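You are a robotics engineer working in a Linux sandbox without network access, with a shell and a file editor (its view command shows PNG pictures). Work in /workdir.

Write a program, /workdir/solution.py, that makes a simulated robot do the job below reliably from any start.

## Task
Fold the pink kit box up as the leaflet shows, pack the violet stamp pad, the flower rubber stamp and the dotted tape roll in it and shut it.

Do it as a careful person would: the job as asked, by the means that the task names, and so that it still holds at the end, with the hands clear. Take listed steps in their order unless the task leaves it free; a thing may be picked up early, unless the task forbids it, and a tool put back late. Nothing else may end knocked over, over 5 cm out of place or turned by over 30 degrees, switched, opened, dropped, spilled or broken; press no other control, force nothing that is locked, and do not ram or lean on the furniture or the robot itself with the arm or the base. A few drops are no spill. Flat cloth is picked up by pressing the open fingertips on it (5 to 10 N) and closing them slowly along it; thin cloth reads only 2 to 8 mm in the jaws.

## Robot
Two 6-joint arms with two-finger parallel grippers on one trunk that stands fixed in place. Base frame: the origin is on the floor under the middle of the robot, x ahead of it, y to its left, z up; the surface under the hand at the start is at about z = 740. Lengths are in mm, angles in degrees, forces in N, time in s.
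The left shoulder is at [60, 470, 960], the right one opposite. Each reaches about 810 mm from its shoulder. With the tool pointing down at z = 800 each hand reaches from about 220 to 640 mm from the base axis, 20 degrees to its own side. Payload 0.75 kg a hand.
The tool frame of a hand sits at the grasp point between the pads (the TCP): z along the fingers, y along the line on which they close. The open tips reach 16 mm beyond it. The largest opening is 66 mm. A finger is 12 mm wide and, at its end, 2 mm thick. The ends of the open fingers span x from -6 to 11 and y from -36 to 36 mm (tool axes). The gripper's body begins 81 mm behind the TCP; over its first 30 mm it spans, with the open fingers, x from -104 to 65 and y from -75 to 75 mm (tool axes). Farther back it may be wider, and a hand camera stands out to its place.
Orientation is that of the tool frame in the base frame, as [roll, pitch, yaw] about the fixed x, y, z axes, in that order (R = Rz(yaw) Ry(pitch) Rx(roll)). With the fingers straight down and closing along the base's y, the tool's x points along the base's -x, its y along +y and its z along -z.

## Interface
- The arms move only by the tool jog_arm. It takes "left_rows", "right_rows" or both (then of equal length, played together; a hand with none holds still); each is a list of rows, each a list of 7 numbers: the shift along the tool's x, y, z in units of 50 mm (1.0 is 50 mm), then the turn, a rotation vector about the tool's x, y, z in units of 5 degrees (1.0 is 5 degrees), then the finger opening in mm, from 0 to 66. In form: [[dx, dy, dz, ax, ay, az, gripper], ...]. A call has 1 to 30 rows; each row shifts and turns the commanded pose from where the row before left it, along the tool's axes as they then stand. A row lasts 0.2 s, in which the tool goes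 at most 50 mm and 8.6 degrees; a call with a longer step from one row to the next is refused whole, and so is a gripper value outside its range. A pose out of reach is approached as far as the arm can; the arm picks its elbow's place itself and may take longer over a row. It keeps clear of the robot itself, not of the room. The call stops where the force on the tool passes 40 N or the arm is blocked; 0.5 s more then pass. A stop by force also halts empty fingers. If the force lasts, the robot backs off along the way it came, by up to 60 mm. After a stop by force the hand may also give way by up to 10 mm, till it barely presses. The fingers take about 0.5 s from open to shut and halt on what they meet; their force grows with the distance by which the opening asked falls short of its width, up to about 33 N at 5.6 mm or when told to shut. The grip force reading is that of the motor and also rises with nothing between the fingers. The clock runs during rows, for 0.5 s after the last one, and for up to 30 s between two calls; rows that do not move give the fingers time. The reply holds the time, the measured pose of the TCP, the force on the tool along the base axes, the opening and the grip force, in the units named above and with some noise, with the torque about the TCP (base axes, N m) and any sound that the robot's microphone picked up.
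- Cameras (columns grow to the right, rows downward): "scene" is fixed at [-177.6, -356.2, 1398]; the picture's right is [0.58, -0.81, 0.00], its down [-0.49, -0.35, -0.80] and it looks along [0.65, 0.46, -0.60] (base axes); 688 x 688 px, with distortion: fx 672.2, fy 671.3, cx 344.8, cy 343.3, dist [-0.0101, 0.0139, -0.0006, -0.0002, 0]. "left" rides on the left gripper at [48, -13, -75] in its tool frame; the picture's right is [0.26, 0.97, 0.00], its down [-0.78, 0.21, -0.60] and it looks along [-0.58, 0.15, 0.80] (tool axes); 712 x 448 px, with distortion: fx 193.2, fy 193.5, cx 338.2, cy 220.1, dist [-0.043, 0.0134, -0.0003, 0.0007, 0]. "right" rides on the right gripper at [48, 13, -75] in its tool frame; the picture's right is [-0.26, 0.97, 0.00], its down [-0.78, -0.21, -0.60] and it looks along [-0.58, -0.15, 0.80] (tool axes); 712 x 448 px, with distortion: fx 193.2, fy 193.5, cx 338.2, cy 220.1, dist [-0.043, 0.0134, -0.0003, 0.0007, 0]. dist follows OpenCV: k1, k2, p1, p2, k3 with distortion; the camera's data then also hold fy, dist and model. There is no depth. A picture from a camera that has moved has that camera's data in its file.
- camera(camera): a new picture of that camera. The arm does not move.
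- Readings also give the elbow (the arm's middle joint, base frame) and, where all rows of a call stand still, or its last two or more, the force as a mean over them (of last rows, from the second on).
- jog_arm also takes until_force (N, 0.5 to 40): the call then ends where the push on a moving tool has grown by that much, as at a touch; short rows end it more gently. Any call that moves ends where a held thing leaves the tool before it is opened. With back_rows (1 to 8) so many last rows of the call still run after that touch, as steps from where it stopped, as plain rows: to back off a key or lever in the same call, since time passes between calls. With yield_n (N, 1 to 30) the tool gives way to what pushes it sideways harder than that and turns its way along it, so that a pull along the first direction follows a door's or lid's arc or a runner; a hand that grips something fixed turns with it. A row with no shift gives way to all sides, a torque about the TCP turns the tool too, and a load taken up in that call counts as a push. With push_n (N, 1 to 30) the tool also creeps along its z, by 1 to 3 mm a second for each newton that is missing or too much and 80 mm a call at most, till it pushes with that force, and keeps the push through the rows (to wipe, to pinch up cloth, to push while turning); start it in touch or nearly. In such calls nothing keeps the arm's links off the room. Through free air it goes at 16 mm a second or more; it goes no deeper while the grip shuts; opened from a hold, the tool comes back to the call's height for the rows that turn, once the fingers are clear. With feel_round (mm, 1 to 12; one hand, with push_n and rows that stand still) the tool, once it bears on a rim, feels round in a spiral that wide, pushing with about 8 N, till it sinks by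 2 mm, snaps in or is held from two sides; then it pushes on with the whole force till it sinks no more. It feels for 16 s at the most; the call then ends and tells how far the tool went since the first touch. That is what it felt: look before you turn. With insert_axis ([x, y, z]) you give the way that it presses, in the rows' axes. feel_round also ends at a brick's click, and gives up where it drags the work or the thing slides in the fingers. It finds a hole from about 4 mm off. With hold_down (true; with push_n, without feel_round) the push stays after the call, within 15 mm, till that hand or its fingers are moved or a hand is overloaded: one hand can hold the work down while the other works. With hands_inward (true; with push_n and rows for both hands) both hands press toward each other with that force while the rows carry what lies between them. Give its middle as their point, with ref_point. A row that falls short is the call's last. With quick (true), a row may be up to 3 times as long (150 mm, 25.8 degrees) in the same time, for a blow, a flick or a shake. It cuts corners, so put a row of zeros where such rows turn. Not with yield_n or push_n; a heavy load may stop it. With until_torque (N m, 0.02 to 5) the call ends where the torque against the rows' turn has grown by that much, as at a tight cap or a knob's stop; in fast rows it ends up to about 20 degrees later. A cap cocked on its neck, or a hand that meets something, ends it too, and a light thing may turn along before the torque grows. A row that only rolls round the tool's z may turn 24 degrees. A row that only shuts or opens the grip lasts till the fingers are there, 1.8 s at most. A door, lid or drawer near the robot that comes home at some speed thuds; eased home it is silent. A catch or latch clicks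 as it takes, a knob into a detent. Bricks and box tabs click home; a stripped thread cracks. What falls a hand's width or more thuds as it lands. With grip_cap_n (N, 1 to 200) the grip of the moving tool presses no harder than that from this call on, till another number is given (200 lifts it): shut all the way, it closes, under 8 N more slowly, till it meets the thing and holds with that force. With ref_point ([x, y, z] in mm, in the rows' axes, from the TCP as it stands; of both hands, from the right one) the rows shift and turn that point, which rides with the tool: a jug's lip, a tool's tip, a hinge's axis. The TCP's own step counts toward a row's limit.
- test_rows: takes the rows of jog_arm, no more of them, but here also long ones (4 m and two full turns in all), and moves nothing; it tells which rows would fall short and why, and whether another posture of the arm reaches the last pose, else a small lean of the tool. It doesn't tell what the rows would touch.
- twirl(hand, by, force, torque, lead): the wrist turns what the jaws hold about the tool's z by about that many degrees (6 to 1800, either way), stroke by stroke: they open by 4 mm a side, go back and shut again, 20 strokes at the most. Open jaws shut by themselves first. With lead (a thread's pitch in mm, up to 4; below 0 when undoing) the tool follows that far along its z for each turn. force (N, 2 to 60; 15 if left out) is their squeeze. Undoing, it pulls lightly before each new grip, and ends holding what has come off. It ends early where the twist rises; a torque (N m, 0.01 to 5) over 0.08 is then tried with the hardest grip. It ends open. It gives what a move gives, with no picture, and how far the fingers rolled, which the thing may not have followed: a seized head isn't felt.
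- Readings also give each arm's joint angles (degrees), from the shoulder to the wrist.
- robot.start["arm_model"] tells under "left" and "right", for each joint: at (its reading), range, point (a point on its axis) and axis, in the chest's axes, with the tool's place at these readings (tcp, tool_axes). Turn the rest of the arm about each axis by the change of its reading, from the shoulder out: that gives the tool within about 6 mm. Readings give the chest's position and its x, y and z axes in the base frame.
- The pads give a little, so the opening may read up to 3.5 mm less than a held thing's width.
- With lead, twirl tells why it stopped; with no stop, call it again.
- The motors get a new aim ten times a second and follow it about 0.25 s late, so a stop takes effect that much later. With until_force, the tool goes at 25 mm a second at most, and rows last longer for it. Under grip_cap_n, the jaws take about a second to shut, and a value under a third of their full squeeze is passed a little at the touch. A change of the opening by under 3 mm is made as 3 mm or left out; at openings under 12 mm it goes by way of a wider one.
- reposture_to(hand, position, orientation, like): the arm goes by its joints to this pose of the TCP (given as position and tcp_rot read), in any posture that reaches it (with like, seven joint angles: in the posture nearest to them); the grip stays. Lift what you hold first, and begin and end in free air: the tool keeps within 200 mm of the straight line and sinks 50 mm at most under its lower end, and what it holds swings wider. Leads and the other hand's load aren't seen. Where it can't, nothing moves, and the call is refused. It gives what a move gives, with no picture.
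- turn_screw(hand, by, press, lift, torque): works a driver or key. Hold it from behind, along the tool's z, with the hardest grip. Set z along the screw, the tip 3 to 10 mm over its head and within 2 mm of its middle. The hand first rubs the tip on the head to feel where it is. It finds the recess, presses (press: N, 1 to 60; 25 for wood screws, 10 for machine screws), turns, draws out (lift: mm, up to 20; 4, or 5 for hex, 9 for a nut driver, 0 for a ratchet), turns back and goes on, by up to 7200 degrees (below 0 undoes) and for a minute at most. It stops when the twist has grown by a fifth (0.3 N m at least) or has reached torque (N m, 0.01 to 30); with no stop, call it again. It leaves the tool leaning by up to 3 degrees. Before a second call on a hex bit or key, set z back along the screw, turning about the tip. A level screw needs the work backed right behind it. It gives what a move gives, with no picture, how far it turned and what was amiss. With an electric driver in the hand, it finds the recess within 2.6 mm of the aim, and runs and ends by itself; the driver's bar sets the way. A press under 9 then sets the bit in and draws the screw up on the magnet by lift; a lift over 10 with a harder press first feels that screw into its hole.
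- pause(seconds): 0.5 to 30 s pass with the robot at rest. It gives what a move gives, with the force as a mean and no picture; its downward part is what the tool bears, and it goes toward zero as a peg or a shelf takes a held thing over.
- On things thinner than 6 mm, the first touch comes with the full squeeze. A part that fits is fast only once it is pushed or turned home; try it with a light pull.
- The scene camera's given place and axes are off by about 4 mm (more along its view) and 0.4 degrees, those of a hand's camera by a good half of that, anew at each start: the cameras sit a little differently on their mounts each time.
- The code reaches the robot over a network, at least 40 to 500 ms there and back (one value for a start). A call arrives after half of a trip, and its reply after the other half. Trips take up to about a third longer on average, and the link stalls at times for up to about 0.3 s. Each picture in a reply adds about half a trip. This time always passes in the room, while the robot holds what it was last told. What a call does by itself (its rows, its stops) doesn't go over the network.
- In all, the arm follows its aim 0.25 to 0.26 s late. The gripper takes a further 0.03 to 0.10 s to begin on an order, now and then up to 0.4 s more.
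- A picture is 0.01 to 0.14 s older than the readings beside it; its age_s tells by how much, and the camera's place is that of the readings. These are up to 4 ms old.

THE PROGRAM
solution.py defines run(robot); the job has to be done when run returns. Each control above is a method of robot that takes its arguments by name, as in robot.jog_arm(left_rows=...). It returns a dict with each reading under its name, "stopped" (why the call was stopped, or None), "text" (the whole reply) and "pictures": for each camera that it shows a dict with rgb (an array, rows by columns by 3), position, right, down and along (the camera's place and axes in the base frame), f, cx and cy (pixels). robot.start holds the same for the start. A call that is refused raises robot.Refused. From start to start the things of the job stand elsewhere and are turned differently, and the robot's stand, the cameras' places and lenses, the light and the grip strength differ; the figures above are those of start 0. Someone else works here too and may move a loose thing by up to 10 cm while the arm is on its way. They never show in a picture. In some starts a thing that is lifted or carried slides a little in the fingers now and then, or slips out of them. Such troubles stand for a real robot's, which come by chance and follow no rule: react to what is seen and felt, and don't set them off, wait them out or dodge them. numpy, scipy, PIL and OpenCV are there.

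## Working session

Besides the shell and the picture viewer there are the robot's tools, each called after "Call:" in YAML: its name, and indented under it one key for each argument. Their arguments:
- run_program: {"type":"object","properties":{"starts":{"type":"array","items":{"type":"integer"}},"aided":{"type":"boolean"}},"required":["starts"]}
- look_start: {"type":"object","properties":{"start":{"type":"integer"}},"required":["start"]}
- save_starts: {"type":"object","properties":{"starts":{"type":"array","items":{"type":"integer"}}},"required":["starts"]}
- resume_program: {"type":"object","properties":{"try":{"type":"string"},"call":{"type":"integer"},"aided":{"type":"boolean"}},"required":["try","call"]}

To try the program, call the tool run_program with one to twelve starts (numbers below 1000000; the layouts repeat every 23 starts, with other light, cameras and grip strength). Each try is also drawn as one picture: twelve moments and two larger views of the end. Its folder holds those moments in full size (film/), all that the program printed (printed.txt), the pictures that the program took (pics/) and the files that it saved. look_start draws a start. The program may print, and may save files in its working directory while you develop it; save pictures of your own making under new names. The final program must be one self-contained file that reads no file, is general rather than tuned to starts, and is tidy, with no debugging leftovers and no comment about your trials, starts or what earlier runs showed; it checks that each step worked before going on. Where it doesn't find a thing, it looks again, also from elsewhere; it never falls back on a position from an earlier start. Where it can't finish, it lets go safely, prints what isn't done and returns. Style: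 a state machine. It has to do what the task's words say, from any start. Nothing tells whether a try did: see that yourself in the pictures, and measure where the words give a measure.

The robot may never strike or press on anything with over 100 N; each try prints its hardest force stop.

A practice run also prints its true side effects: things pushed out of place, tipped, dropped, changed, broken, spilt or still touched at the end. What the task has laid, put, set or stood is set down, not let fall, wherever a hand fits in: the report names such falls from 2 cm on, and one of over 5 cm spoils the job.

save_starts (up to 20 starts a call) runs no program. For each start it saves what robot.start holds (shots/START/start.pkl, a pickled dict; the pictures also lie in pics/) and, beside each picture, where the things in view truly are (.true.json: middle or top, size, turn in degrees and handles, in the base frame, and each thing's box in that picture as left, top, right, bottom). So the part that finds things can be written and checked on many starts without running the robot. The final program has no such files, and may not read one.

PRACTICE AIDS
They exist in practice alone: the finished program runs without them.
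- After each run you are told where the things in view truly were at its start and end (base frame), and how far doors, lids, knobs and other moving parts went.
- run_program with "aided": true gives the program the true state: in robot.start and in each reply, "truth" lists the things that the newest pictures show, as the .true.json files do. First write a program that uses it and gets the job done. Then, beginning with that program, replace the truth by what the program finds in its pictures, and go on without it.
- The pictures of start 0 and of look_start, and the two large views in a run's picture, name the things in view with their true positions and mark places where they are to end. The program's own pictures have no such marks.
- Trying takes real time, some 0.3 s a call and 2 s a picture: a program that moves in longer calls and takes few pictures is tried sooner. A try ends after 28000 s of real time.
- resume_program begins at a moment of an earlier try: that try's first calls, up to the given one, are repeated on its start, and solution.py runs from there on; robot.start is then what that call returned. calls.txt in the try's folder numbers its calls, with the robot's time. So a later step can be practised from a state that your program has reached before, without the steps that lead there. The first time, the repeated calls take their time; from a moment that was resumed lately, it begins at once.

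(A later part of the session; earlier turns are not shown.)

```bash
cd /workdir; cat src/4_fold.py
```

```text
# ---------------------------------------------------------------- folding

def across(F, lean, tilt, side):
    """Tool axes that close across a crease, leant out over the flat panel and tilted along the crease."""
    return F[:3, :3] @ Ry(rad(lean)) @ Rx(-rad(tilt)) @ fingers_down([side, 0])


def has_card(rig, hand):
    return 1.2 < rig.opening(hand) < 4.8


# changes from one try at prying to the next: less inset, shift along the crease, and the grip's force
PRY_WAYS = (0, 0, 9), (0, 6, 9), (3, -6, 10), (0, 0, 10), (3, 6, 11), (5, -6, 9)


def pry(rig, hand, attempt, name, inset, along, side, top=24):
    """Bends a flat panel off the table far enough for a fingertip to get under its edge: one fingertip
    presses just inside the crease, the other takes the edge gently, and the hand rocks inward."""
    less, shift, cap = PRY_WAYS[attempt % len(PRY_WAYS)]
    inset, along = inset - less * (inset > 10), along + shift
    depth, press = DEPTH[name], 24
    opening = depth + inset + 4
    level = deg(2 * HALF / opening) + .2

    def rocked(lean, height, shut=True):
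        a = rad(max(-lean, 0))
        span = inset * np.cos(a) + np.sqrt(depth ** 2 - (inset * np.sin(a)) ** 2) if shut else opening
        return across(F, lean, 0, side), app(F, [-inset, along, HALF + height]), PAD - [0, side * span / 2, 0]

    def rock(leans, forces, **options):
        rig.follow(hand, [(at(*rocked(a, height)), depth - 8, DOWN * f) for a, f in zip(leans, forces)], **options)

    def has_edge():
        return rig.reading[hand + '_gripper_force'] > 3.5 and rig.opening(hand) > depth - 3
    F = rig.tracker.crease(name)
    travel(rig, hand, at(*rocked(level, 14, False)), opening)
    rig.see(hand, 5)
    F = rig.tracker.crease(name)
    rig.go(hand, at(*rocked(level, 7, False)), free=True)
    rig.settle(hand)
    height, lean = touch(rig, hand, *rocked(level, 0, False), press), 0
    rock([level] * 7 + list(np.linspace(level, -.5, 16)), [press] * 23, grip_cap_n=cap)
    for leans in np.array_split(np.arange(-1.5, -top - .1, -1.4), 3):
        if has_edge():
            rock(leans, [press] * len(leans))
            lean = leans[-1]
    if has_edge():
        rig.wait(6)
        rig.tracker.expect(name, 14, 4)
    rock(lean * np.linspace(1, .5, 5), press * np.array([.8, .6, .4, .3, .2]))
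    rig.follow(hand, [(up(rig.aim(hand), z), opening, ZERO) for z in (1, 3, 6, 9, 14, 25, 36, 40)],
               grip_cap_n=FULL_GRIP)


def sweep(rig, hand, name, along, lean, tilt, side, top, spots):
    """One fingertip gets under the panel's edge and carries it over to the top angle, where it takes its set."""
    depth = DEPTH[name]

    def finger(x, z):
        R = across(F, lean, tilt, side)
        return at(R, app(F, [x, along, z]), lowest_tip(R, 66, side))

    def behind(angle, out=0):
        overlap = np.interp(angle, [min(first, 49), 50, 90], [np.clip(depth * np.sin(rad(first)) - 3, 1, 11), 11, 14])
        u, t = radial(angle)
        x, _, z = depth * u - HALF * t - overlap * radial(max(angle, 84.3 - lean))[0]
        return finger(x + out, z)

    def pushing(angle):
        u, t = radial(angle)
        push = 4 * t * min((angle - first + 10) / 35, 1) - 5 * u * np.clip((75 - angle) / 30, 0, 1)
        return behind(angle), 66, F[:3, :3] @ push

    def reached():
        x, _, z = app(inv(F) @ rig.now(hand), lowest_tip(across(F, lean, tilt, side), 66, side))
        return deg(np.arctan2(z, x)) % 360
    F, first = rig.tracker.crease(name), rig.angle(name)
    hold(rig, OTHER[hand], spots, [(behind(a), 66) for a in np.linspace(first, top, 5)],
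         panel_poses(rig.tracker.box(), {**rig.tracker.angles(), name: top}))
    x, _, z = depth * radial(first)[0]
    travel(rig, hand, finger(x + 13, z + 18), 66)
    rig.see(hand)
    F, first = rig.tracker.crease(name), max(rig.angle(name), 8)
    x, _, z = depth * radial(first)[0]
    rig.go(hand, finger(x + 13, max(z, 16)), finger(x + 13, max(z - 13, 3)), step=8, free=True)
    angle = top - 10
    rig.follow(hand, [(behind(first, out), 66, ZERO) for out in (9, 5, 2, 0)]
               + [pushing(a) for a in [*np.arange(first + 3, angle - 2, 4.), angle]])
    rig.tracker.expect(name, KEEPS * top, 6)
    rig.wait(3)
    while reached() < top - 1.5 and angle < top + 14:
        angle += np.clip(.7 * (top - reached()), 2, 6)
        rig.follow(hand, [pushing(angle)])
        rig.wait(2)
    rig.wait(30)
    rig.follow(hand, [(behind(a), 66, ZERO) for a in np.arange(top - 5, KEEPS * top - 25, -8.)])
    rig.go(hand, up(rig.aim(hand), 60), step=20)
    park(rig, hand)
    unhold(rig, OTHER[hand])
    park(rig, OTHER[hand])


def twist_ear(rig, hand, name, side, top, spots):
    """Takes an ear of a standing side wall between the pads and turns it inward."""
    wall = PANELS[name][0]

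    def grasp(angle, wall_angle=86):
        F = crease(panel_poses(rig.tracker.box(), {wall: wall_angle}), name)
        u, t = radial(angle)
        return at(fingers_down(F[:3, :3] @ t * side), app(F, 39 * u + [0, np.sign(F[2, 1]) * 126, 0]), PAD)
    hold(rig, OTHER[hand], spots, [(grasp(a), 3) for a in np.linspace(0, top, 7)])
    travel(rig, hand, up(grasp(rig.angle(name), rig.angle(wall)), 30), 24)
    rig.see(hand)
    first, leaning = rig.angle(name), rig.angle(wall)
    rig.go(hand, grasp(first, leaning), step=8, free=True)
    rig.jaws(hand, 0)
    if not has_card(rig, hand):
        raise Trouble(f'the fingers missed the {name}')
    rig.follow(hand, [(grasp(a, np.interp(a, [first, first + 30], [leaning, 86])), 0, ZERO)
                      for a in np.linspace(first, top, 27)[1:]])
    rig.tracker.expect(name, KEEPS * top - 3, 6)
    if not has_card(rig, hand):
        raise Trouble(f'the {name} slipped from the fingers')
    rig.wait(30)
    rig.follow(hand, [(grasp(a), 0, ZERO) for a in np.arange(top - 6, KEEPS * top - 3, -7.)])
    rig.jaws(hand, 20, rows=2)
    rig.go(hand, up(rig.aim(hand), 40))
    park(rig, hand)
    unhold(rig, OTHER[hand])
    park(rig, OTHER[hand])


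def clasp(rig, hand, path):
    """Holds the left side wall upright between the pads and presses the box on the table by it."""
    def grasp(y, tilt, side, out=0, height=0):
        F = rig.tracker.crease('left side')
        way = F[:3, 1] @ rig.tracker.box()[:3, 1]
        return at(across(F, 0, tilt * way, side), app(F, [out, y * way, 12 + height]), PAD)
    avoid = swept(rig, OTHER[hand], path)
    option = choose(product((20, 30), (-40, -30, -20, 20, 30, 40), (1, -1)),
                    lambda *o: rate(rig, hand, [(grasp(*o), 3, None), (grasp(*o, 0, 60), 30, None)], avoid),
                    lambda y, tilt, side: y / 200, 'hold the side wall')
    travel(rig, hand, grasp(*option, 5, 55), 34)
    rig.see(hand)
    rig.go(hand, grasp(*option, 5), step=10, free=True)
    rig.go(hand, grasp(*option, 1), grasp(*option), grasp(*option), grip=0, grip_cap_n=FULL_GRIP)
    if not has_card(rig, hand):
        raise Trouble('the fingers missed the side wall')
    rig.holder = hand
    rig.go(hand, rig.aim(hand), push=DOWN * 18)


# The roll of the front: rows since the line before; angles of the front wall, wall top and inner wall; how far
# along the inner wall the fingertip is; the hand's lean and opening; the push across and along the inner wall.
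ROLL = np.array([
    (0, 0, 12, 0, 39.3, 42, 0, 1, -4),
    (5, 17, 27, 9, 34.5, 42, 0, 1.6, -2),
    (3, 38, 25, 8, 34.5, 39, 0, 2, 0),
    (7, 82, 20, 5, 6.5, 26, 0, 3, 0),       # close to the crease, so that it is the wall top that gives
    (3, 90, 27, 5, 8.5, 23, 0, 4, 2),
    (6, 90, 55, 11, 17.5, 20, 0, 6, 4),
    (3, 90, 64, 13, 21, 19, 0, 6, 3),
    (4, 72, 40, 10, 19, 22, 0, 2, 0),       # easing off lets the ears spring back
    (4, 78, 40, 10, 34.5, 22, 46, 2, 0),
    (3, 89, 50, 12, 34.5, 20, 48, 3, 0),
    (4, 89, 68, 12, 34.5, 18, 48, 4, 0),
    (16, 89, 90, 15, 34.5, 15, 44, 4, -1),
    (7, 90, 90, 42, 34.5, 10, 35, 5, -1)])
LOCKED = {'front wall': 89.5, 'wall top': 82, 'inner wall': 97, 'left side': 89, 'right side': 89,
          'left front ear': 89.5, 'right front ear': 89.5}


def roll_path(F, keys, side=-1):
    """The inner finger raises the front wall and curls the wall top and the inner wall over the ears,
    and the outer one backs the front wall."""
    path, rows = [], np.cumsum(keys[:, 0])
    for row in np.arange(rows[-1] + 1):
        front, top, inner, reach, lean, opening, *push = [np.interp(row, rows, column) for column in keys.T[1:]]
        total = front + top + inner
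        u, t = radial(total)
        p = WALL * radial(front)[0] + 6.6 * radial(front + top)[0] + 47.5 * u - HALF * t
        p -= (47.5 - reach) * radial(max(total, 114 - lean))[0]
        tip = PAD - [0, side * (opening / 2 + np.interp(total, [165, 190], [2.5, 0])), 0]
        push = (push[0] * t + push[1] * u) * [total < 195, 1, 1]
        path.append((at(across(F, lean, 0, side), app(F, p), tip), opening, F[:3, :3] @ push))
    return path


def reroll(front, top, inner):
    """The roll for a front that has sprung open again and stands at these angles."""
    rows = [(0, front - 4, top - 6, inner - 8, 34.5, 25, 52, 0, 0), (4, front, top, inner, 34.5, 25, 46, 1, 0),
            (5, 70, 44, max(inner - 6, 10), 34.5, 22, 46, 2, 0), (7, 89, 55, max(inner - 6, 12), 34.5, 19, 46, 3, 0)]
    for count, least, lean, push in (16, 15, 15, 4), (7, 42, 10, 5):
        bend = np.clip(inner - 6, least, 55)
        rows.append((count, 90, 90, bend, 34.5, lean, np.interp(bend, (15, 42, 55), (44, 35, 31)), push, -1))
    return np.array(rows)


def roll_front(rig, hand, keys):
    """Rolls the front over the ears. Where the inner wall catches on a side wall, it is eased off so that the
    free side wall springs back, the held one is leant a little, and it is brought down again."""
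    other, path = OTHER[hand], roll_path(rig.tracker.crease('front wall'), keys)
    clasp(rig, other, path[::6])
    out = pose(p=rig.tracker.crease('front wall')[:3, 0] * 12)
    travel(rig, hand, up(out @ path[0][0], 30), path[0][1])
    rig.see(hand)
    F, path = rig.tracker.crease('left side'), roll_path(rig.tracker.crease('front wall'), keys)
    rig.go(hand, out @ path[0][0], step=8, free=True)
    for name, angle in ('front wall', 50), ('wall top', 43), ('inner wall', 50):
        rig.tracker.expect(name, angle, 5)
    rig.clicks, eased = 0, len(path) - 30
    row = len(path) - 7 if keys is ROLL else eased
    rig.follow(hand, path[:row], grip_cap_n=18)
    for lean in 2, -2, 2, -3, 0:
        while rig.miss(hand)[2] < 9 and row < len(path):
            rig.follow(hand, path[row:row + 7])
            row += 7
        if rig.miss(hand)[2] < 9:
            return
        rig.follow(hand, path[row - 2:eased:-2])
        rig.go(other, F @ pose(Ry(rad(lean))) @ inv(F) @ rig.aim(other), push=DOWN * 18)
        row = eased + 2
    raise Trouble('the inner wall is blocked')


def lock_front(rig, hand, side=-1):
    """Pinches the inner wall against the front wall, frees the side wall, strokes the inner wall down with
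    a light grip so that its tabs find their slots, and presses on the wall top till they click."""
    other, F = OTHER[hand], rig.tracker.crease('front wall')
    R = across(F, 0, 0, side)

    def pinch(opening, height, grip, force=0):
        return at(R, app(F, [HALF, 0, height]), PAD + [0, side * opening / 2, 0]), grip, DOWN * force
    rig.follow(hand, [pinch(w, z, w) for w, z in ((34, 19), (33, 15), (31, 12), (28, 8), (25, 7))])
    for _ in range(3):
        opening = rig.opening(hand)
        rig.follow(hand, [pinch(opening + (10 - opening) * t, 7 + 6 * t, 0)
                          for t in np.clip(np.arange(-2, 13) / 10, 0, 1)], grip_cap_n=FULL_GRIP)
        rig.follow(hand, [pinch(10, z, 0, f) for z, f in ((12, 0), (11, 0), (10, 2), (9, 4), (9, 6), (9, 8), (9, 8))])
        if rig.opening(hand) < 10.5:
            break
    if not 6 < rig.opening(hand) < 12:
        raise Trouble('the inner wall is not down')
    rig.go(other, rig.aim(other))
    rig.jaws(other, 30, rows=2)
    rig.go(other, up(rig.aim(other), 55))
    rig.follow(hand, [pinch(10, 9, 0, f) for f in (8, 8, 11, 14, 17, 20, 22, 22, 22)], grip_cap_n=10)
    rig.go(hand, rig.now(hand))
    rig.jaws(hand, 26)
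    rig.go(hand, pinch(10, 9, 26)[0], pinch(10, 67, 26)[0])
    park(rig, other)
    for along in 0, 45, -45:
        if rig.clicks < 2:
            place = app(F, [-3.5, along, WALL + 3])
            rig.go(hand, *[at(R, place + [0, 0, 12], PAD)] * 2, grip=0, free=True)
            touch(rig, hand, R, place, PAD, 20)
            unhold(rig, hand)
    park(rig, hand)


def on_lid(F, back, lid):
    """The row for a fingertip that bears on the outside of the lid, near its far edge, at these angles."""
    u, t = radial(back + lid)
    lean = np.interp(back + lid, [10, 45, 120, 180], [38, 50, 40, 35])
    overlap = np.interp(back + lid, [5, 15, 50, 110], [10, 22, 22, 28])
    R = F[:3, :3] @ Ry(rad(lean)) @ fingers_down([0, 1])
    p = WALL * radial(back)[0] + LID * u - HALF * t - overlap * radial(max(back + lid, 108 - lean))[0]
    corner = max((-6, 11), key=lambda x: x * (F[:3, :3] @ t) @ R[:, 0])
    return at(R, app(F, p), [corner, 0, TIP]), 20, F[:3, :3] @ t * np.interp(back + lid, [20, 90, 180], [.5, 1.5, 2])


def lid_path(F, *stops):
    """The path that takes back wall and lid through the given pairs of angles."""
    stops = np.array(stops, float)
    lengths = np.r_[0, np.cumsum(np.abs(np.diff(stops, axis=0)).sum(1))]
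    return [on_lid(F, np.interp(s, lengths, stops[:, 0]), np.interp(s, lengths, stops[:, 1]))
            for s in np.linspace(0, lengths[-1], int(lengths[-1] / 4) + 2)]


def get_behind_lid(rig, hand):
    """Brings the fingertip to the start of a lid path and gives the angles at which that begins."""
    F, first = rig.tracker.crease('back wall'), (rig.angle('back wall'), rig.angle('lid'))
    start = pose(p=F[:3, 0] * 30 if sum(first) < 110 else -DOWN * 15) @ on_lid(F, *first)[0]
    travel(rig, hand, up(start, 30), 20)
    rig.go(hand, start, free=True)
    return first


def push_lid(rig, hand, *stops):
    """Follows a lid path a few degrees at a time, and gives up if the lid is blocked."""
    path = lid_path(rig.tracker.crease('back wall'), *stops)
    for first in range(0, len(path), 5):
        rig.follow(hand, path[first:first + 5])
        if rig.miss(hand)[2] > 7 and sum(stops[-1]) > 120:
            raise Trouble('the lid is blocked')


def lift_lid(rig, hand):
    """Takes the near wing lightly and lifts the lid by it, so that it stays off the table."""
    def grasp(angle, out=0):
        box, (u, t) = rig.tracker.box(), radial(angle)
        place = app(rig.tracker.crease('back wall'), 118 * u + (24 + out) * t) - 87 * box[:3, 0]
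        return at(box[:3, :3] @ Rx(-rad(6)) @ fingers_down([1, 0]), place, PAD - [0, 0, 6])
    first = max(rig.angle('back wall'), 0)
    travel(rig, hand, grasp(first, 45), 24)
    rig.see(hand, 3)
    rig.go(hand, grasp(first), step=8, free=True)
    rig.jaws(hand, 0, rows=6, cap=9)
    if not has_card(rig, hand):
        raise Trouble('the fingers missed the wing')
    rig.follow(hand, [(grasp(a), 0, ZERO) for a in np.arange(first + 3, 51, 3.)])
    rig.tracker.expect('back wall', 16, 6)
    rig.wait(10)
    rig.follow(hand, [(grasp(a), 0, ZERO) for a in np.arange(46, 20, -4.)])
    rig.jaws(hand, 24, rows=2)
    rig.go(hand, grasp(22, 45), step=12)


def steady(rig, hand):
    """Presses on the wall top with the hand leant outward, out of the lid's way."""
    def contact(height=0):
        F = rig.tracker.crease('front wall')
        R = across(F, 34, 0, -1)
        return R, app(F, [-6, 0, WALL + HALF + height]), PAD
    travel(rig, hand, at(*contact(20)), 0)
    rig.see(hand, 3)
    rig.go(hand, at(*contact(8)), free=True)
    rig.settle(hand)
    rig.holder = hand
    if abs(touch(rig, hand, *contact(), 10)) > 6:
        raise Trouble('the fingertips missed the wall top')


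def tuck(rig, hand):
    """The fingertips bend the flap inward and go down with it while the other hand lowers it into the box."""
    other, F = OTHER[hand], rig.tracker.crease('back wall')
    R = across(rig.tracker.crease('front wall'), 45, 0, -1)

    def finger(out, height):
        return at(R, app(F, [-out, 0, WALL + height]), PAD)
    rig.go(hand, rig.aim(hand))
    rig.go(hand, finger(148, 14), finger(161, 42), step=8)
    push_lid(rig, other, (90, 51), (90, 64))
    rig.go(hand, finger(140, 36), finger(124, 29), step=4)
    tracks = {hand: [], other: []}
    for lid in np.arange(65, 78):
        T, grip, push = on_lid(F, 90, lid)
        out, height = np.interp(lid, (64, 70.5, 77), (124, 126, 131)), np.interp(lid, (64, 70.5, 77), (29, 15, 10))
        tracks[other].append((rig.joints(other, T), grip, push))
        tracks[hand].append((rig.joints(hand, finger(out, height)), 0, ZERO))
    rig.play(tracks)
    rig.go(hand, finger(142, 16), finger(175, 45), step=8)


def press_lid(rig, hand):
    """Holds the lid down till its creases have taken their set, and lifts off slowly."""
    rig.go(hand, rig.aim(hand), push=DOWN * 8)
    for name, angle in ('back wall', 88), ('lid', 89):
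        rig.tracker.expect(name, angle, 2)
    rig.wait(30)
    rig.wait(20)
    rig.go(hand, rig.aim(hand))
    rig.go(hand, up(rig.aim(hand), 40), step=2)
```

```bash
cd /workdir; cat src/3_rig.py
```

```text
# ---------------------------------------------------------------- driving the soft arms

STIFFNESS = np.array([73, 276, 260, 62, 100, 60.])      # of the joints, N m per radian
PARK = {'left': pose(pointing(-20, 0), [280, 400, 1020]), 'right': pose(pointing(20, 0), [280, -400, 1020])}
FULL_GRIP = 200


def lead(q, way):
    """How far the command has to lead joints that move the given ways, for friction and sag."""
    out = UPPER_ARM[0] * np.cos(q[1]) + UPPER_ARM[1] * np.sin(q[1])
    friction = np.array([.22, .36 + .0017 * abs(out), .48, .13, .13, .13])
    return rad(friction * way + [0, -.1 - .0007 * out, -.07, 0, 0, 0])


class Arm:
    """What an arm was last told: the commanded pose, and the joints, grip and push that were meant."""

    def __init__(self, hand, reading):
        self.hand, self.grip = hand, float(np.clip(reading[hand + '_gripper_width'], 0, 66))
        self.start_over(reading)

    def start_over(self, reading):
        self.command, self.goal, self.push = read_pose(reading, self.hand), self.joints(reading), ZERO
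        self.pull, self.way, self.run = self.goal, np.zeros(6), np.zeros(6)

    def joints(self, reading):
        coarse, fine = read_joints(reading, self.hand), ik(self.hand, read_pose(reading, self.hand))
        return fine if fine is not None and np.abs(fine - coarse).max() < .005 else coarse

    def command_for(self, q, push):
        """The pose to ask for so that the arm gets to q and its fingertips push with the given force."""
        T, points, axes = chain(self.hand, q)
        pull = q + np.cross(axes, app(T, [0, 0, 16]) - points) @ push / 1000 / STIFFNESS
        moved = np.abs(pull - self.pull) > rad(.04)
        way = np.where(moved, np.sign(pull - self.pull), self.way)
        self.run = np.where(way == self.way, self.run, 0) + np.abs(pull - self.pull) * moved
        self.way, self.pull = way, np.where(moved, pull, self.pull)
        return fk(self.hand, pull + lead(q, way))

    def learn(self, reading):
        """After a move through free air: puts the joints' miss down to our record of the command."""
        miss = self.goal - self.joints(reading)
        if np.abs(miss[[3, 5]]).max() > rad(.8):
            miss[[3, 5]] = miss[[3, 5]].sum() / 2 * np.cos(self.goal[4])
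        miss = .8 * np.where(self.run > rad(.1), miss, 0)
        self.command = self.command @ inv(fk(self.hand, self.goal)) @ fk(self.hand, self.goal - miss)
        self.pull = self.pull - miss


class Rig:
    """The robot and all that is known of the scene. Poses here are true ones, not the arms' readings."""

    def __init__(self, robot):
        self.robot, self.reading, self.tracker = robot, robot.start, Tracker()
        self.arms = {hand: Arm(hand, robot.start) for hand in HANDS}
        self.gains = {hand: np.ones(3) for hand in HANDS}
        self.table, self.items = None, kit_items()
        self.clicks, self.holder = 0, None

    def now(self, hand):
        return self.tracker.true_pose(hand, read_joints(self.reading, hand), read_pose(self.reading, hand))

    def aim(self, hand):
        return fk(hand, self.arms[hand].goal + self.tracker.offsets(hand))

    def miss(self, hand):
        return app(self.now(hand), PAD) - app(self.aim(hand), PAD)

    def opening(self, hand):
        return self.reading[hand + '_gripper_width']

    def pressing(self, hand):
        return self.arms[hand].push.any()

    def angle(self, name):
        return self.tracker.angles()[name]

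    def joints(self, hand, T):
        q = ik(hand, T)
        if q is None or q[4] < rad(6):
            raise Trouble(f'a place is out of the {hand} hand\'s reach')
        return q - self.tracker.offsets(hand)

    def play(self, tracks, free=False, restarts=4, **options):
        """Runs tracks (hand: rows of joints, grip and push) of the same length together."""
        steps, last = [], {hand: self.arms[hand].command for hand in tracks}
        for i in range(len(next(iter(tracks.values())))):
            new = {hand: self.arms[hand].command_for(track[i][0], track[i][2]) for hand, track in tracks.items()}
            moves = [inv(last[hand]) @ new[hand] for hand in tracks]
            parts = 1 + int(max(max(norm(D[:3, 3]) / 49, deg(norm(turn_of(D[:3, :3]))) / 8.4) for D in moves))
            steps += [(i, {hand: between(last[hand], new[hand], (j + 1) / parts) for hand in tracks})
                      for j in range(parts)]
            last = new
        for first in range(0, len(steps), 30):
            batch, rows = steps[first:first + 30], {hand + '_rows': [] for hand in tracks}
            for (i, step), hand in product(batch, tracks):
                arm = self.arms[hand]
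                D = inv(arm.command) @ step[hand]
                arm.command, (arm.goal, arm.grip, arm.push) = step[hand], tracks[hand][i]
                rows[hand + '_rows'].append(np.r_[D[:3, 3] / 50, deg(turn_of(D[:3, :3])) / 5, arm.grip].tolist())
            self.take(self.robot.jog_arm(**rows, **options))
            for hand in tracks:
                if hand + ' hand out of reach' in self.reading['text']:
                    self.arms[hand].command = read_pose(self.reading, hand)
            why = self.reading['stopped']
            if why:                 # a stop puts both arms' commands where the hands are
                held = {hand: (arm.goal, arm.grip, arm.push) for hand, arm in self.arms.items() if self.pressing(hand)}
                for arm in self.arms.values():
                    arm.start_over(self.reading)
                if 'left the tool' not in why or not restarts:
                    raise Trouble('a move was stopped')
                row = re.search(r'row (\d+)', why)
                i = batch[min(int(row.group(1)), len(batch)) - 1 if row else -1][0]
                rest = {hand: track[i:] for hand, track in tracks.items()}
                still = {hand: [row] * len(next(iter(rest.values()))) for hand, row in held.items()}
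                return self.play({**still, **rest}, free, restarts - 1, **options)
        for hand in tracks:
            astray = norm(self.miss(hand)) > 35
            if (norm(self.reading[hand + '_ft_force']) < 20 if astray else free) and not self.pressing(hand):
                self.arms[hand].learn(self.reading)
            if astray:
                raise Trouble(f'the {hand} hand is held back')

    def take(self, reading):
        self.reading = reading
        self.clicks += sum(line.count('click') for line in reading['text'].splitlines() if line.startswith('heard'))

    def follow(self, hand, path, **options):
        """Runs a path: rows of pose, grip and push."""
        self.play({hand: [(self.joints(hand, T), grip, push) for T, grip, push in path]}, **options)

    def go(self, hand, *goals, grip=None, push=ZERO, step=15, **options):
        """Goes in straight lines through the poses, easing into the last."""
        poses, A = [], self.aim(hand)
        for k, B in enumerate(goals):
            length = norm(A[:3, 3] - B[:3, 3])
            n = int(np.ceil(max(length / step, deg(norm(turn_of(A[:3, :3].T @ B[:3, :3]))) / 6, 1)))
            shares = list(np.arange(1, n + 1) / n)
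            if k == len(goals) - 1 and length / n > 5:
                shares.insert(-1, 1 - .3 / n)
            poses += [between(A, B, t) for t in shares]
            A = B
        self.follow(hand, [(T, self.arms[hand].grip if grip is None else grip, push) for T in poses], **options)

    def jaws(self, hand, grip, rows=3, cap=FULL_GRIP):
        self.follow(hand, [(self.aim(hand), grip, ZERO)] * rows, grip_cap_n=cap)

    def swing(self, hand, T, grip=None):
        """A track to the pose that is straight in the joints."""
        arm, q = self.arms[hand], self.joints(hand, T)
        n = max(1, int(np.ceil((np.abs(q - arm.goal) / rad([3, 3, 3, 6, 6, 7])).max())))
        return [(arm.goal + (q - arm.goal) * t / n, arm.grip if grip is None else grip, ZERO)
                for t in [*range(1, n), n - .4, n - .1, n]]

    def settle(self, hand, tries=2):
        arm = self.arms[hand]
        for _ in range(tries):
            if norm(self.miss(hand)) > .7:
                arm.pull, arm.run = arm.joints(self.reading), np.zeros(6)
                self.play({hand: [(arm.goal, arm.grip, arm.push)]}, free=True)

    def wait(self, seconds):
        self.take(self.robot.pause(seconds=seconds))

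    def snap(self, hand):
        return View(hand, self.robot.camera(camera=hand)['pictures'][hand], self.reading, self.gains[hand])

    def see(self, hand, slide=1.5):
        """Corrects the box's place from where the hand is."""
        self.tracker.loosen(slide)
        view = self.snap(hand)
        if not self.tracker.update(view) and self.tracker.has_moved(view):
            raise Trouble('the box is not where it was')


# ---------------------------------------------------------------- choosing poses

def hand_balls(hand, opening):
    """Balls (x, y, z, radius) that fill the hand's body and then its fingers, in tool axes."""
    camera = -15 if hand == 'left' else 15
    balls = [(x, y, z, 12) for x in (-13, 18) for y in (-63, -32, 0, 32, 63) for z in (-93, -105)]
    balls += [(55, camera, -86, 15), (38, camera, -98, 10)] + [(0, 0, z, 32) for z in (-135, -165, -200)]
    balls += [(x, y, z, 15) for x in (-45, -68, -89) for y in (-11, 11) for z in (-107, -127)]
    finger = ((-11, 17, -45, 12), (9, 17, -45, 12), (0, 20, -68, 14), (-5, 11, -20, 8), (7, 11, -20, 8))
    balls += [(x, side * (opening / 2 + y), z, r) for side in (-1, 1) for x, y, z, r in finger]
    return np.array(balls, float)


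def arm_balls(hand, q, opening):
    """Balls that fill the hand and the forearm; the last 15 are the fingers' and the forearm's."""
    (T, points, _), balls = chain(hand, q), hand_balls(hand, opening)
    forearm = [[*(points[3] + t * (points[2] - points[3])), 36] for t in (.15, .35, .55, .8, 1)]
    return np.r_[np.c_[app(T, balls[:, :3]), balls[:, 3]], forearm]


def arm_now(rig, hand):
    return arm_balls(hand, read_joints(rig.reading, hand) + rig.tracker.offsets(hand), rig.opening(hand))


def swept(rig, hand, path):
    return np.concatenate([arm_balls(hand, rig.joints(hand, T) + rig.tracker.offsets(hand), opening)
                           for T, opening, *_ in path])


def gap(A, B):
    return (norm(A[:, None, :3] - B[None, :, :3], axis=2) - A[:, None, 3] - B[None, :, 3]).min()


def card_gap(poses, balls):
    gaps = []
    for name, T in poses.items():
        p = app(inv(T), balls[:, :3])
        beyond = np.maximum(np.maximum(RIMS[name].min(0) - p, p - RIMS[name].max(0)), 0)
        gaps.append((norm(beyond, axis=1) - balls[:, 3]).min() - HALF)
    return min(gaps)


def room_gap(rig, balls):
    """The least distance to the table, the robot's stand and the leaflet, which leans away."""
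    x, z, r = balls[:, 0], balls[:, 2], balls[:, 3]
    gaps = np.minimum(z - TABLE, np.hypot(np.maximum(x - 178, 0), np.maximum(z - 835, 0)))
    if rig.table:
        gaps = np.minimum(gaps, plan_value(rig.table.to_leaflet, balls[:, :2]) + .25 * (z - TABLE))
    return (gaps - r).min()


def comfort(q):
    """1 or more well away from the joints' limits and a straight wrist or elbow; 0 at the least that works."""
    d = deg(q)
    return min((d[4] - 13) / 14, (122 - d[4]) / 10, (d[2] - 28) / 22, (170 - d[2]) / 10, (68 - d[1]) / 8,
               (125 - abs(d[3])) / 25, (168 - abs(d[5])) / 15)


def rate(rig, hand, path, avoid=None, fingers_clear=False):
    """Rates rows of pose, opening and panels to keep off (or None): about 1 if easy, under 0 if not to be done."""
    marks = []
    for T, opening, panels in path:
        q = ik(hand, T)
        if q is None:
            return -9
        marks.append(comfort(q - rig.tracker.offsets(hand) * [1, 1, 1, 0, 1, 0]))
        if marks[-1] < 0:
            return marks[-1] - 1
        balls = arm_balls(hand, q, opening)
        marks.append((room_gap(rig, balls) - 1) / 8)
        if panels:
            marks.append((card_gap(panels, balls if fingers_clear else balls[:-15]) - 3) / 12)
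        if avoid is not None:
            marks.append((gap(balls, avoid) - 4) / 20)
    return min(min(marks), 1) + .02 * min(np.mean(marks), 3)


def choose(options, rating, cost, purpose):
    """The option with the best rating less its cost."""
    best, top, mark = None, -np.inf, -9
    for option in sorted(options, key=lambda o: cost(*o)):
        if 1.06 - cost(*option) <= top:
            break
        value = rating(*option)
        if value - cost(*option) > top:
            best, top, mark = option, value - cost(*option), value
    if mark < -.6:
        raise Trouble('there is no way to ' + purpose)
    return best


# ---------------------------------------------------------------- plain moves and looks

def above_all(rig, hand, T):
    """The pose, raised if need be to the height at which a hand travels, and then drawn in to stay in reach."""
    top = max(850, 50 + max(points[:, 2].max() for points in outlines(rig.tracker.poses())))
    if T[2, 3] > top - 1:
        return T
    high = up(T, top - T[2, 3])
    x, y, z = app(high, [0, 0, -WRIST]) - shoulder(hand)
    return pose(p=np.array([x, y, 0]) * min(np.sqrt(580 ** 2 - z ** 2) / np.hypot(x, y) - 1, 0)) @ high


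def rise(rig, hand):
    high = above_all(rig, hand, rig.aim(hand))
    if high[2, 3] > rig.aim(hand)[2, 3]:
        rig.go(hand, high, step=25)


def park(rig, *hands):
    for hand in hands:
        if norm(rig.aim(hand)[:3, 3] - PARK[hand][:3, 3]) > 40:
            rise(rig, hand)
            rig.play({hand: rig.swing(hand, PARK[hand])}, free=True)


def travel(rig, hand, T, grip):
    """Goes over the top of the box to the pose; an idle other hand makes way."""
    rise(rig, hand)
    high, other = above_all(rig, hand, T), arm_now(rig, OTHER[hand])
    way = [q + rig.tracker.offsets(hand) for q, _, _ in rig.swing(hand, high) + rig.swing(hand, T)[-1:]]
    if not rig.pressing(OTHER[hand]) and min(gap(arm_balls(hand, q, 66), other) for q in way) < 60:
        park(rig, OTHER[hand])
    rig.play({hand: rig.swing(hand, high, grip)}, free=True)
    if high[2, 3] > T[2, 3]:
        rig.go(hand, T, step=25, free=True)


def touch(rig, hand, R, place, tip, force):
    """Comes down on the place until the tip stalls, and presses; gives how much higher the tip stands."""
    goal = at(R, place, tip)
    rig.go(hand, up(goal, 3), step=6)
    height = app(rig.now(hand), tip)[2] - place[2]
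    for depth in np.arange(1, -10, -2.):
        rig.go(hand, up(goal, depth))
        before, height = height, app(rig.now(hand), tip)[2] - place[2]
        if before - height < .7 and height - depth > 1.2:
            rig.go(hand, up(goal, height), push=DOWN * force)
            return height
    raise Trouble('a fingertip found nothing to press on')


def hold(rig, hand, spots, path, panels=None):
    """Presses the box down on one of the spots (panel, x, y), clear of the other hand's path."""
    avoid, poses, grip = swept(rig, OTHER[hand], path), rig.tracker.poses(), 12

    def contact(k, toward, tilt, roll):
        R = pointing(toward, tilt) @ Rz(rad(roll))
        return R, app(poses[spots[k][0]], [*spots[k][1:], HALF]), lowest_tip(R, grip)

    def rating(*option):
        T = at(*contact(*option))
        return rate(rig, hand, [(T, grip, panels or poses), (T, grip, poses), (up(T, 60), grip, None)], avoid)
    bearings = np.arange(0, 121, 30) * (-1 if hand == 'left' else 1)
    option = choose(product(range(len(spots)), bearings, (10, 20, 30, 40), (0, 180)), rating,
                    lambda k, toward, tilt, roll: tilt / 300 + k / 100, 'hold the box down')
    travel(rig, hand, up(at(*contact(*option)), 12), grip)
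    rig.holder = hand
    touch(rig, hand, *contact(*option), 24)


def unhold(rig, hand, height=20):
    T = rig.aim(hand)
    rig.go(hand, T)
    rig.go(hand, up(T, height), step=8)


def look_down(rig, hand, target, across, distance):
    """A picture of the target from above, with its long side along the given direction."""
    b, poses = rad(bearing(hand, target)), rig.tracker.poses()
    avoid = arm_now(rig, OTHER[hand]) if rig.pressing(OTHER[hand]) else None

    def vantage(tilt, flip, twist, farther):
        R = turn(rad(tilt) * np.array([np.sin(b), -np.cos(b), 0])) @ fingers_down(Rz(rad(flip + twist)) @ across)
        return at(R, target, np.array([48, 0, -75]) + (distance + farther) * np.array([-.14, 0, .99]))
    option = choose(product((0, 10, 20, 30, 40), (0, 180), (0, -25, 25), (0, 40, 80, -40)),
                    lambda *o: rate(rig, hand, [(up(vantage(*o), dz), 66, poses) for dz in (0, -15)], avoid, True),
                    lambda tilt, flip, twist, farther: tilt / 120 + abs(twist) / 150 + abs(farther) / 250, 'look')
    travel(rig, hand, vantage(*option), 66)
    return rig.snap(hand)


def inspect(rig, hand, spots, axis, distance, hinges=None):
    """Looks down on spots of the blank, finds the box again and measures the hinges (name: range)."""
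    tracker, hinges = rig.tracker, hinges or {}
    for attempt in range(3):
        box = tracker.box()
        views = [look_down(rig, hand, app(box, [*spot, 0]), box[:3, axis], distance + 50 * attempt) for spot in spots]
        before = tracker.x.copy(), tracker.P.copy()
        tracker.match(views, hinges)
        if any([tracker.update(view) for view in views]):
            return views[0]
        tracker.x, tracker.P = before
        if attempt and not rig.pressing(OTHER[hand]):
            find_box(rig, hand, hinges)
    raise Trouble('the box does not look as it should')


def find_box(rig, hand, hinges=None, fingers=False):
    """Searches the table for the box, from one place after another."""
    tracker = rig.tracker
    x, y = np.clip(tracker.box()[:2, 3], [350, -100], [450, 150])
    for dx, dy in (0, 40), (70, 0), (-60, 0), (0, -100), (0, 150):
        view = look_down(rig, hand, np.array([x + dx, y + dy, TABLE]), [0, 1, 0], 350)
        before = tracker.x.copy(), tracker.P.copy()
        tracker.search(view)
        tracker.match([view], hinges or {})
        tracker.loosen(10)
        if tracker.update(view, fingers) and view.fit > .65:
            return view
        tracker.x, tracker.P = before
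    raise Trouble('the box is not to be found')
```

```bash
cd /workdir; cat src/tail.py; cat build.py; cat tmp/s.sh; ls runs | tail -15; W=500 tmp/s.sh runs/059_start20 2>/dev/null | tail -40
```

```text
# ======== DEV ONLY
import pickle, time, traceback, builtins, functools
LOG=[]; OUT=open('dev.txt','w'); G={'calls':0,'truth':{},'depth':0,'t':0}
def say(*a): print(G['calls'],*a,file=OUT,flush=True)
def short(n): return ''.join(w[0] for w in n.split())
def tname(n): return n.replace('pink kit box ','').replace('lid wing','wing').replace('lid flap','flap')
class Spy:
    def __init__(s,robot): s.robot=robot; s.start=robot.start; s.Refused=robot.Refused
    def __getattr__(s,name):
        def call(**kw):
            if G['calls']>MAXC: raise SystemExit
            r=getattr(s.robot,name)(**kw); G['calls']+=1; G['t']=r.get('time',G['t'])
            if name=='camera':
                G['truth']={tname(t['name']):t for t in r.get('truth',[])}
                cv2.imwrite(f'c{G["calls"]:04d}.jpg',r['pictures'][kw['camera']]['rgb'][...,::-1],[1,97,cv2.IMWRITE_JPEG_SAMPLING_FACTOR,cv2.IMWRITE_JPEG_SAMPLING_FACTOR_444])
            else:
                if r['stopped']: say('STOP',r['stopped'][:70])
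                for l in r['text'].splitlines():
                    if l.startswith('heard'): say(l[:60])
                LOG.append(dict(call=G['calls'],r={k:v for k,v in r.items() if k not in('pictures','truth')}))
            return r
        return call
def wrap_fn(owner,name,after):
    f=getattr(owner,name) if owner else globals()[name]
    @functools.wraps(f)
    def g(*a,**k):
        out=f(*a,**k); after(out,*a,**k); return out
    setattr(owner,name,g) if owner else globals().__setitem__(name,g)
def overlay(tr,v,name):
    im=np.uint8(255*np.clip(v.rgb[...,::-1]/255,0,1)**.8)
    for P in outlines(tr.poses()): cv2.polylines(im,[np.int32(project(v.lens,tr.camera(v),P)*16)],True,(255,80,0),1,cv2.LINE_AA,4)
    cv2.imwrite(name,im)
_update=Tracker.update
def update(tr,v,fingers=False):
    e=dict(call=G['calls'],hand=v.hand,lens={k:x for k,x in v.lens.items() if k!='rgb'},r=G['rig'].reading,gains=G['rig'].gains[v.hand],x=tr.x.copy(),P=tr.P.copy(),truth=G['truth'])
    e['r']={k:x for k,x in e['r'].items() if k not in('pictures','truth')}
    ok=_update(tr,v,fingers); LOG.append(e); overlay(tr,v,f'v{G["calls"]:04d}.jpg')
    if v.fit<.7: say('fit',v.hand,round(v.fit,2))
    return ok
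Tracker.update=update
def tru(n): return G['truth'].get(n,{}).get('now')
def after_inspect(v,rig,hand,spot,axis,d,hinges=None):
    b=rig.tracker.box(); t=G['truth'].get('pink kit box')
    say(' insp',[int(x) for x in (*b[:2,3],yaw_of(b))],'' if hinges or not t else (*t['centre'][:2],t['yaw']),*[f'{short(n)} {rig.angle(n):.0f}/{tru(n)}' for n in hinges or {}])
wrap_fn(None,'inspect',after_inspect)
wrap_fn(None,'pry',lambda ok,rig,*a,**k:say(' pry'))
wrap_fn(None,'sweep',lambda _,rig,hand,name,*a:say(' sweep',round(a[4])))
wrap_fn(None,'move_item',lambda h,rig,item,goal,*a:say(' moved',item.name,h,np.round(goal[:2])))
FULL={'stamp pad':'violet stamp pad','rubber stamp':'flower rubber stamp','tape roll':'dotted tape roll'}
def after_find(out,item,view,*a):
    t=G['truth'].get(FULL[item.name]); LOG.append(dict(call=G['calls'],item=item.name,out=out,camera=a[0],lens={k:x for k,x in view.lens.items() if k!='rgb'},gains=G['rig'].gains[view.hand],truth=t))
    if out[0]>.1 and (not t or out[0]<.4 or out[2]!=item.flat_size or norm(out[1][:2]-t['centre'][:2])>14): say(' item?',item.name,round(out[0],2),np.round(out[1]),out[2][2],t and (t['centre'],t['yaw'],t['tilt']))
wrap_fn(Item,'find',after_find)
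_choose=choose
def choose(options,rating,cost,purpose):
    o=_choose(options,rating,cost,purpose); m=rating(*o)
    if m<.3: say(' tight',purpose,np.array(o).tolist(),round(m,2))
    return o
def print(*a,**k):
    if not k and a and ': ' in str(a[0]): say('TROUBLE',*a,'@',[f.name for f in traceback.extract_tb(sys.exc_info()[2])][2:])
    else: builtins.print(*a,**k)
import sys
def probe(rig,tag,cams=('right',)):
    t={}
    for c in cams: rig.robot.camera(camera=c); t.update(G['truth'])
    r=rig.reading
    say(' P',tag,*[f"{short(n)}={e['now']:.0f}" for n,e in sorted(t.items()) if 'now' in e and any(k in n for k in PROBE[1:])],*[f"{h[0]}:F{np.round(r[h+'_ft_force']).astype(int).tolist()}m{np.round(rig.miss(h)).astype(int).tolist()}g{r[h+'_gripper_width']:.0f}" for h in PROBEH])
_follow=Rig.follow
def follow(rig,hand,path,**o):
    if PROBE and any(f.name in PROBE[0].split('+') for f in traceback.extract_stack()[-3:-1]) and len(path)>2:
        for i in range(0,len(path),CHUNK): _follow(rig,hand,path[i:i+CHUNK],**o); probe(rig,i+CHUNK,PROBEC)
    else: _follow(rig,hand,path,**o)
Rig.follow=follow
_play=Rig.play
def play(rig,tracks,*a,**o):
    _play(rig,tracks,*a,**o); st=[f.name for f in traceback.extract_stack()]
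    for fns,keys in PLAYP:
        hit=[n for n in st if n in fns.split('+')]
        if hit and not {'travel','park','inspect','touch','settle'}&set(st) and ('push_lid' not in hit or 'shut' in st):
            rig.robot.camera(camera='scene'); t=G['truth']; r=rig.reading; b=t.get('pink kit box')
            say(' Q',hit[-1],*[f"{short(n)}={e['now']:.0f}" for n,e in sorted(t.items()) if 'now' in e and any(k in n for k in keys.split(','))],b and np.round(b['centre'][:2]).astype(int).tolist(),*[f"{h[0]}:F{np.round(r[h+'_ft_force']).astype(int).tolist()}m{np.round(rig.miss(h)).astype(int).tolist()}" for h in tracks]); break
Rig.play=play
PLAYP=[]; MAXC=1150
CHUNK=4; PROBEH=('right',); PROBEC=('scene','right')
def staged(name,f):
    def g(rig,*a):
        if name==UNTIL: raise KeyboardInterrupt
        robot,rig.robot=rig.robot,None; rig.reading={k:x for k,x in rig.reading.items() if k not in('pictures','truth')}
        pickle.dump(dict(rig.__dict__,state=name,arms={h:x.__dict__ for h,x in rig.arms.items()},tracker=rig.tracker.__dict__,table=rig.table and rig.table.__dict__,items=[(i.place,i.size) for i in rig.items]),open(f'm{G["calls"]}.pkl','wb')); rig.robot=robot
        say('==',name,round(G['t'])); f(rig,*a)
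    return g
for _n,(_f,*_a) in STATES.items(): STATES[_n]=(staged(_n,_f),*_a)
def run(robot):
    rig=G['rig']=Rig(Spy(robot)); state='survey'
    if RESUME:
        ds=[(pickle.load(open(f'/workdir/runs/{r}/m{c}.pkl','rb')),int(c)) for r,c in RESUME]
        d,G['calls']=min(ds,key=lambda e:abs(e[0]['reading']['time']-robot.start['time'])); state=d.pop('state'); d.pop('robot')
        for h,x in d.pop('arms').items(): rig.arms[h].__dict__.update(x)
        rig.tracker.__dict__.update(d.pop('tracker')); t=d.pop('table')
        if t: rig.table=Table.__new__(Table); rig.table.__dict__.update(t)
        for i,(p,s) in zip(rig.items,d.pop('items')): i.place,i.size=p,s
        rig.__dict__.update(d); say('resumed')
    try: work(rig,state)
    except KeyboardInterrupt: staged(UNTIL+' ',lambda r:None)(rig); d=pickle.load(open(f'm{G["calls"]}.pkl','rb')); d['state']=UNTIL; pickle.dump(d,open(f'm{G["calls"]}.pkl','wb'))
    except SystemExit: say('ABORT')
    except Exception: say(traceback.format_exc()[-600:]); raise
    finally: pickle.dump(LOG,open('log.pkl','wb'))
import sys,glob
# build.py final | build.py [until=STATE] [resume=RUN:CALL,...] [probe=fn+fn,key,key] [x=python]
s=''.join(open(f).read() for f in sorted(glob.glob('/workdir/src/[0-9]_*.py'))); open('/workdir/tmp/prog.py','w').write(s)
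o=dict(a.split('=',1) for a in sys.argv[1:] if '=' in a)
if 'final' not in sys.argv:
    r=o.get('resume'); p=o.get('probe'); s+=open('/workdir/src/tail.py').read()+f"UNTIL={o.get('until')!r}; RESUME={[e.split(':') for e in r.split(',')] if r else None!r}; PROBE={p and p.split(',')!r}\n"+o.get('x','')+'\n'
open('/workdir/solution.py','w').write(s); compile(s,'solution.py','exec'); print(len(s.splitlines()),'lines')
#!/bin/bash
# compact dev.txt: s.sh RUN [fromcall] [tocall]
awk -v a=${2:-0} -v b=${3:-99999} '$1>=a && $1<=b' /workdir/runs/$1/dev.txt | grep -v " Q " | sed -e 's/ @ \[.*//' -e 's/fold the //' -e 's/  */ /g' -e 's/, /,/g' -e 's/\.0\b//g' | awk '{ if ($2=="==") {printf "\n%s", $0} else { if ($2=="insp") {$1="";$2=""}; printf " |%s", $0} } END {print ""}' | sed 's/|  */| /g' | cut -c1-${W:-420}
056_start6
057_start6
058_start15
059_start10
059_start12
059_start13
059_start14
059_start17
059_start18
059_start19
059_start20
059_start21
059_start22
059_start8
059_start9
```

```bash
cd /workdir; W=700 tmp/s.sh 059_start20 | tail -4; for s in 17 18 19 21 22 8 10 12 14 9; do W=500 tmp/s.sh 059_start$s | tail -1; done; ls runs/059_start20 | tail -30; cat tmp/l.py
```

```text
616 == flap 1551 | [397,-65,0] f 1/0.1 |637 pry | [397,-78,0] f 18/17.2 |670 sweep 128 | [397,-80,-1] f 79/78.6
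674 == raise the back wall 1706 | [397,-81,-1] bw 1/-0 l -3/0 | [398,-80,-1] bw 16/15.6 | [397,-81,-1] bw 44/44.7 l 0/0.6
720 == pack the items 1842 | [396,-81,-1] (385,-82,-1) |724 item? stamp pad 0.1 [ 524. -297. 87.] 17 ([519,-311,748],-179,0) |740 moved stamp pad None [397. -79.] | [396,-81,-1] (385,-82,-1) |760 moved rubber stamp None [343. -78.] | [396,-82,-1] (385,-82,-1) |781 moved tape roll None [449. -80.] | [396,-82,-1] (385,-82,-1)
786 == shut the lid 2000 | [396,-84,-1] l 0/0.6 bw 44/44.7 | [398,-112,-2] l 87/91.6 bw 85/87.3 | [397,-113,-2] l 87/88.3 bw 87/87
753 == shut the lid 1859 | [387,-66,0] l 1/0.6 bw 44/45.1 | [392,-91,0] l 93/95.2 bw 85/87.6
922 == shut the lid 2111 |927 fit right 0.63 | [391,-106,-1] l 5/0.6 bw 42/44.8 |930 fit right 0.59 | [387,-123,-2] l 93/95.1 bw 82/87.6
773 == shut the lid 2135 | [395,-93,-2] l 2/0.5 bw 43/44.7 | [395,-115,-2] l 92/94.2 bw 85/87.6
740 == shut the lid 1915 | [400,-65,-2] l 2/0.6 bw 43/45.1 | [400,-90,-3] l 92/94.6 bw 86/87.6
756 == shut the lid 1820 | [383,-80,0] l 1/0.5 bw 44/44.5 | [384,-103,-1] l 90/93.3 bw 84/87.5
785 == shut the lid 1992 | [388,-111,-2] l 2/0.5 bw 42/44.8 | [391,-132,-3] l 91/94.6 bw 90/87.6
819 == shut the lid 2080 | [389,-95,-1] l 0/0.6 bw 43/44.4 | [393,-119,-2] l 90/92.3 bw 89/87.4
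728 == shut the lid 1960 | [384,-71,-1] l 1/0.4 bw 43/44.2 | [387,-96,-1] l 93/95 bw 88/87.6
733 == shut the lid 1904 | [392,-79,-1] l 1/0.4 bw 43/44.4 | [395,-105,-3] l 92/94.5 bw 85/87.6
811 == shut the lid 2041 | [393,-67,-2] l 1/0.5 bw 44/44.7 | [394,-93,-3] l 93/94.9 bw 86/87.6
v0461.jpg
v0467.jpg
v0498.jpg
v0502.jpg
v0505.jpg
v0525.jpg
v0538.jpg
v0558.jpg
v0562.jpg
v0565.jpg
v0584.jpg
v0596.jpg
v0616.jpg
v0620.jpg
v0623.jpg
v0642.jpg
v0655.jpg
v0674.jpg
v0676.jpg
v0687.jpg
v0697.jpg
v0720.jpg
v0724.jpg
v0744.jpg
v0765.jpg
v0786.jpg
v0791.jpg
v0794.jpg
v0828.jpg
v0844.jpg
import pickle,sys,numpy as np
sys.path.insert(0,'/workdir/tmp')
run,a,b=sys.argv[1],int(sys.argv[2]),int(sys.argv[3])
L=pickle.load(open(f'/workdir/runs/{run}/log.pkl','rb'))
for e in L:
    if a<=e['call']<=b and 'r' in e and 'x' not in e:
        r=e['r']; print(e['call'],round(r['time']),*[f"{h[0]} {np.round(r[h+'_position']).astype(int).tolist()} F{np.round(r[h+'_ft_force']).astype(int).tolist()} g{r[h+'_gripper_width']:.1f}" for h in (sys.argv[4:] or ('left','right')) if h+'_position' in r])
```

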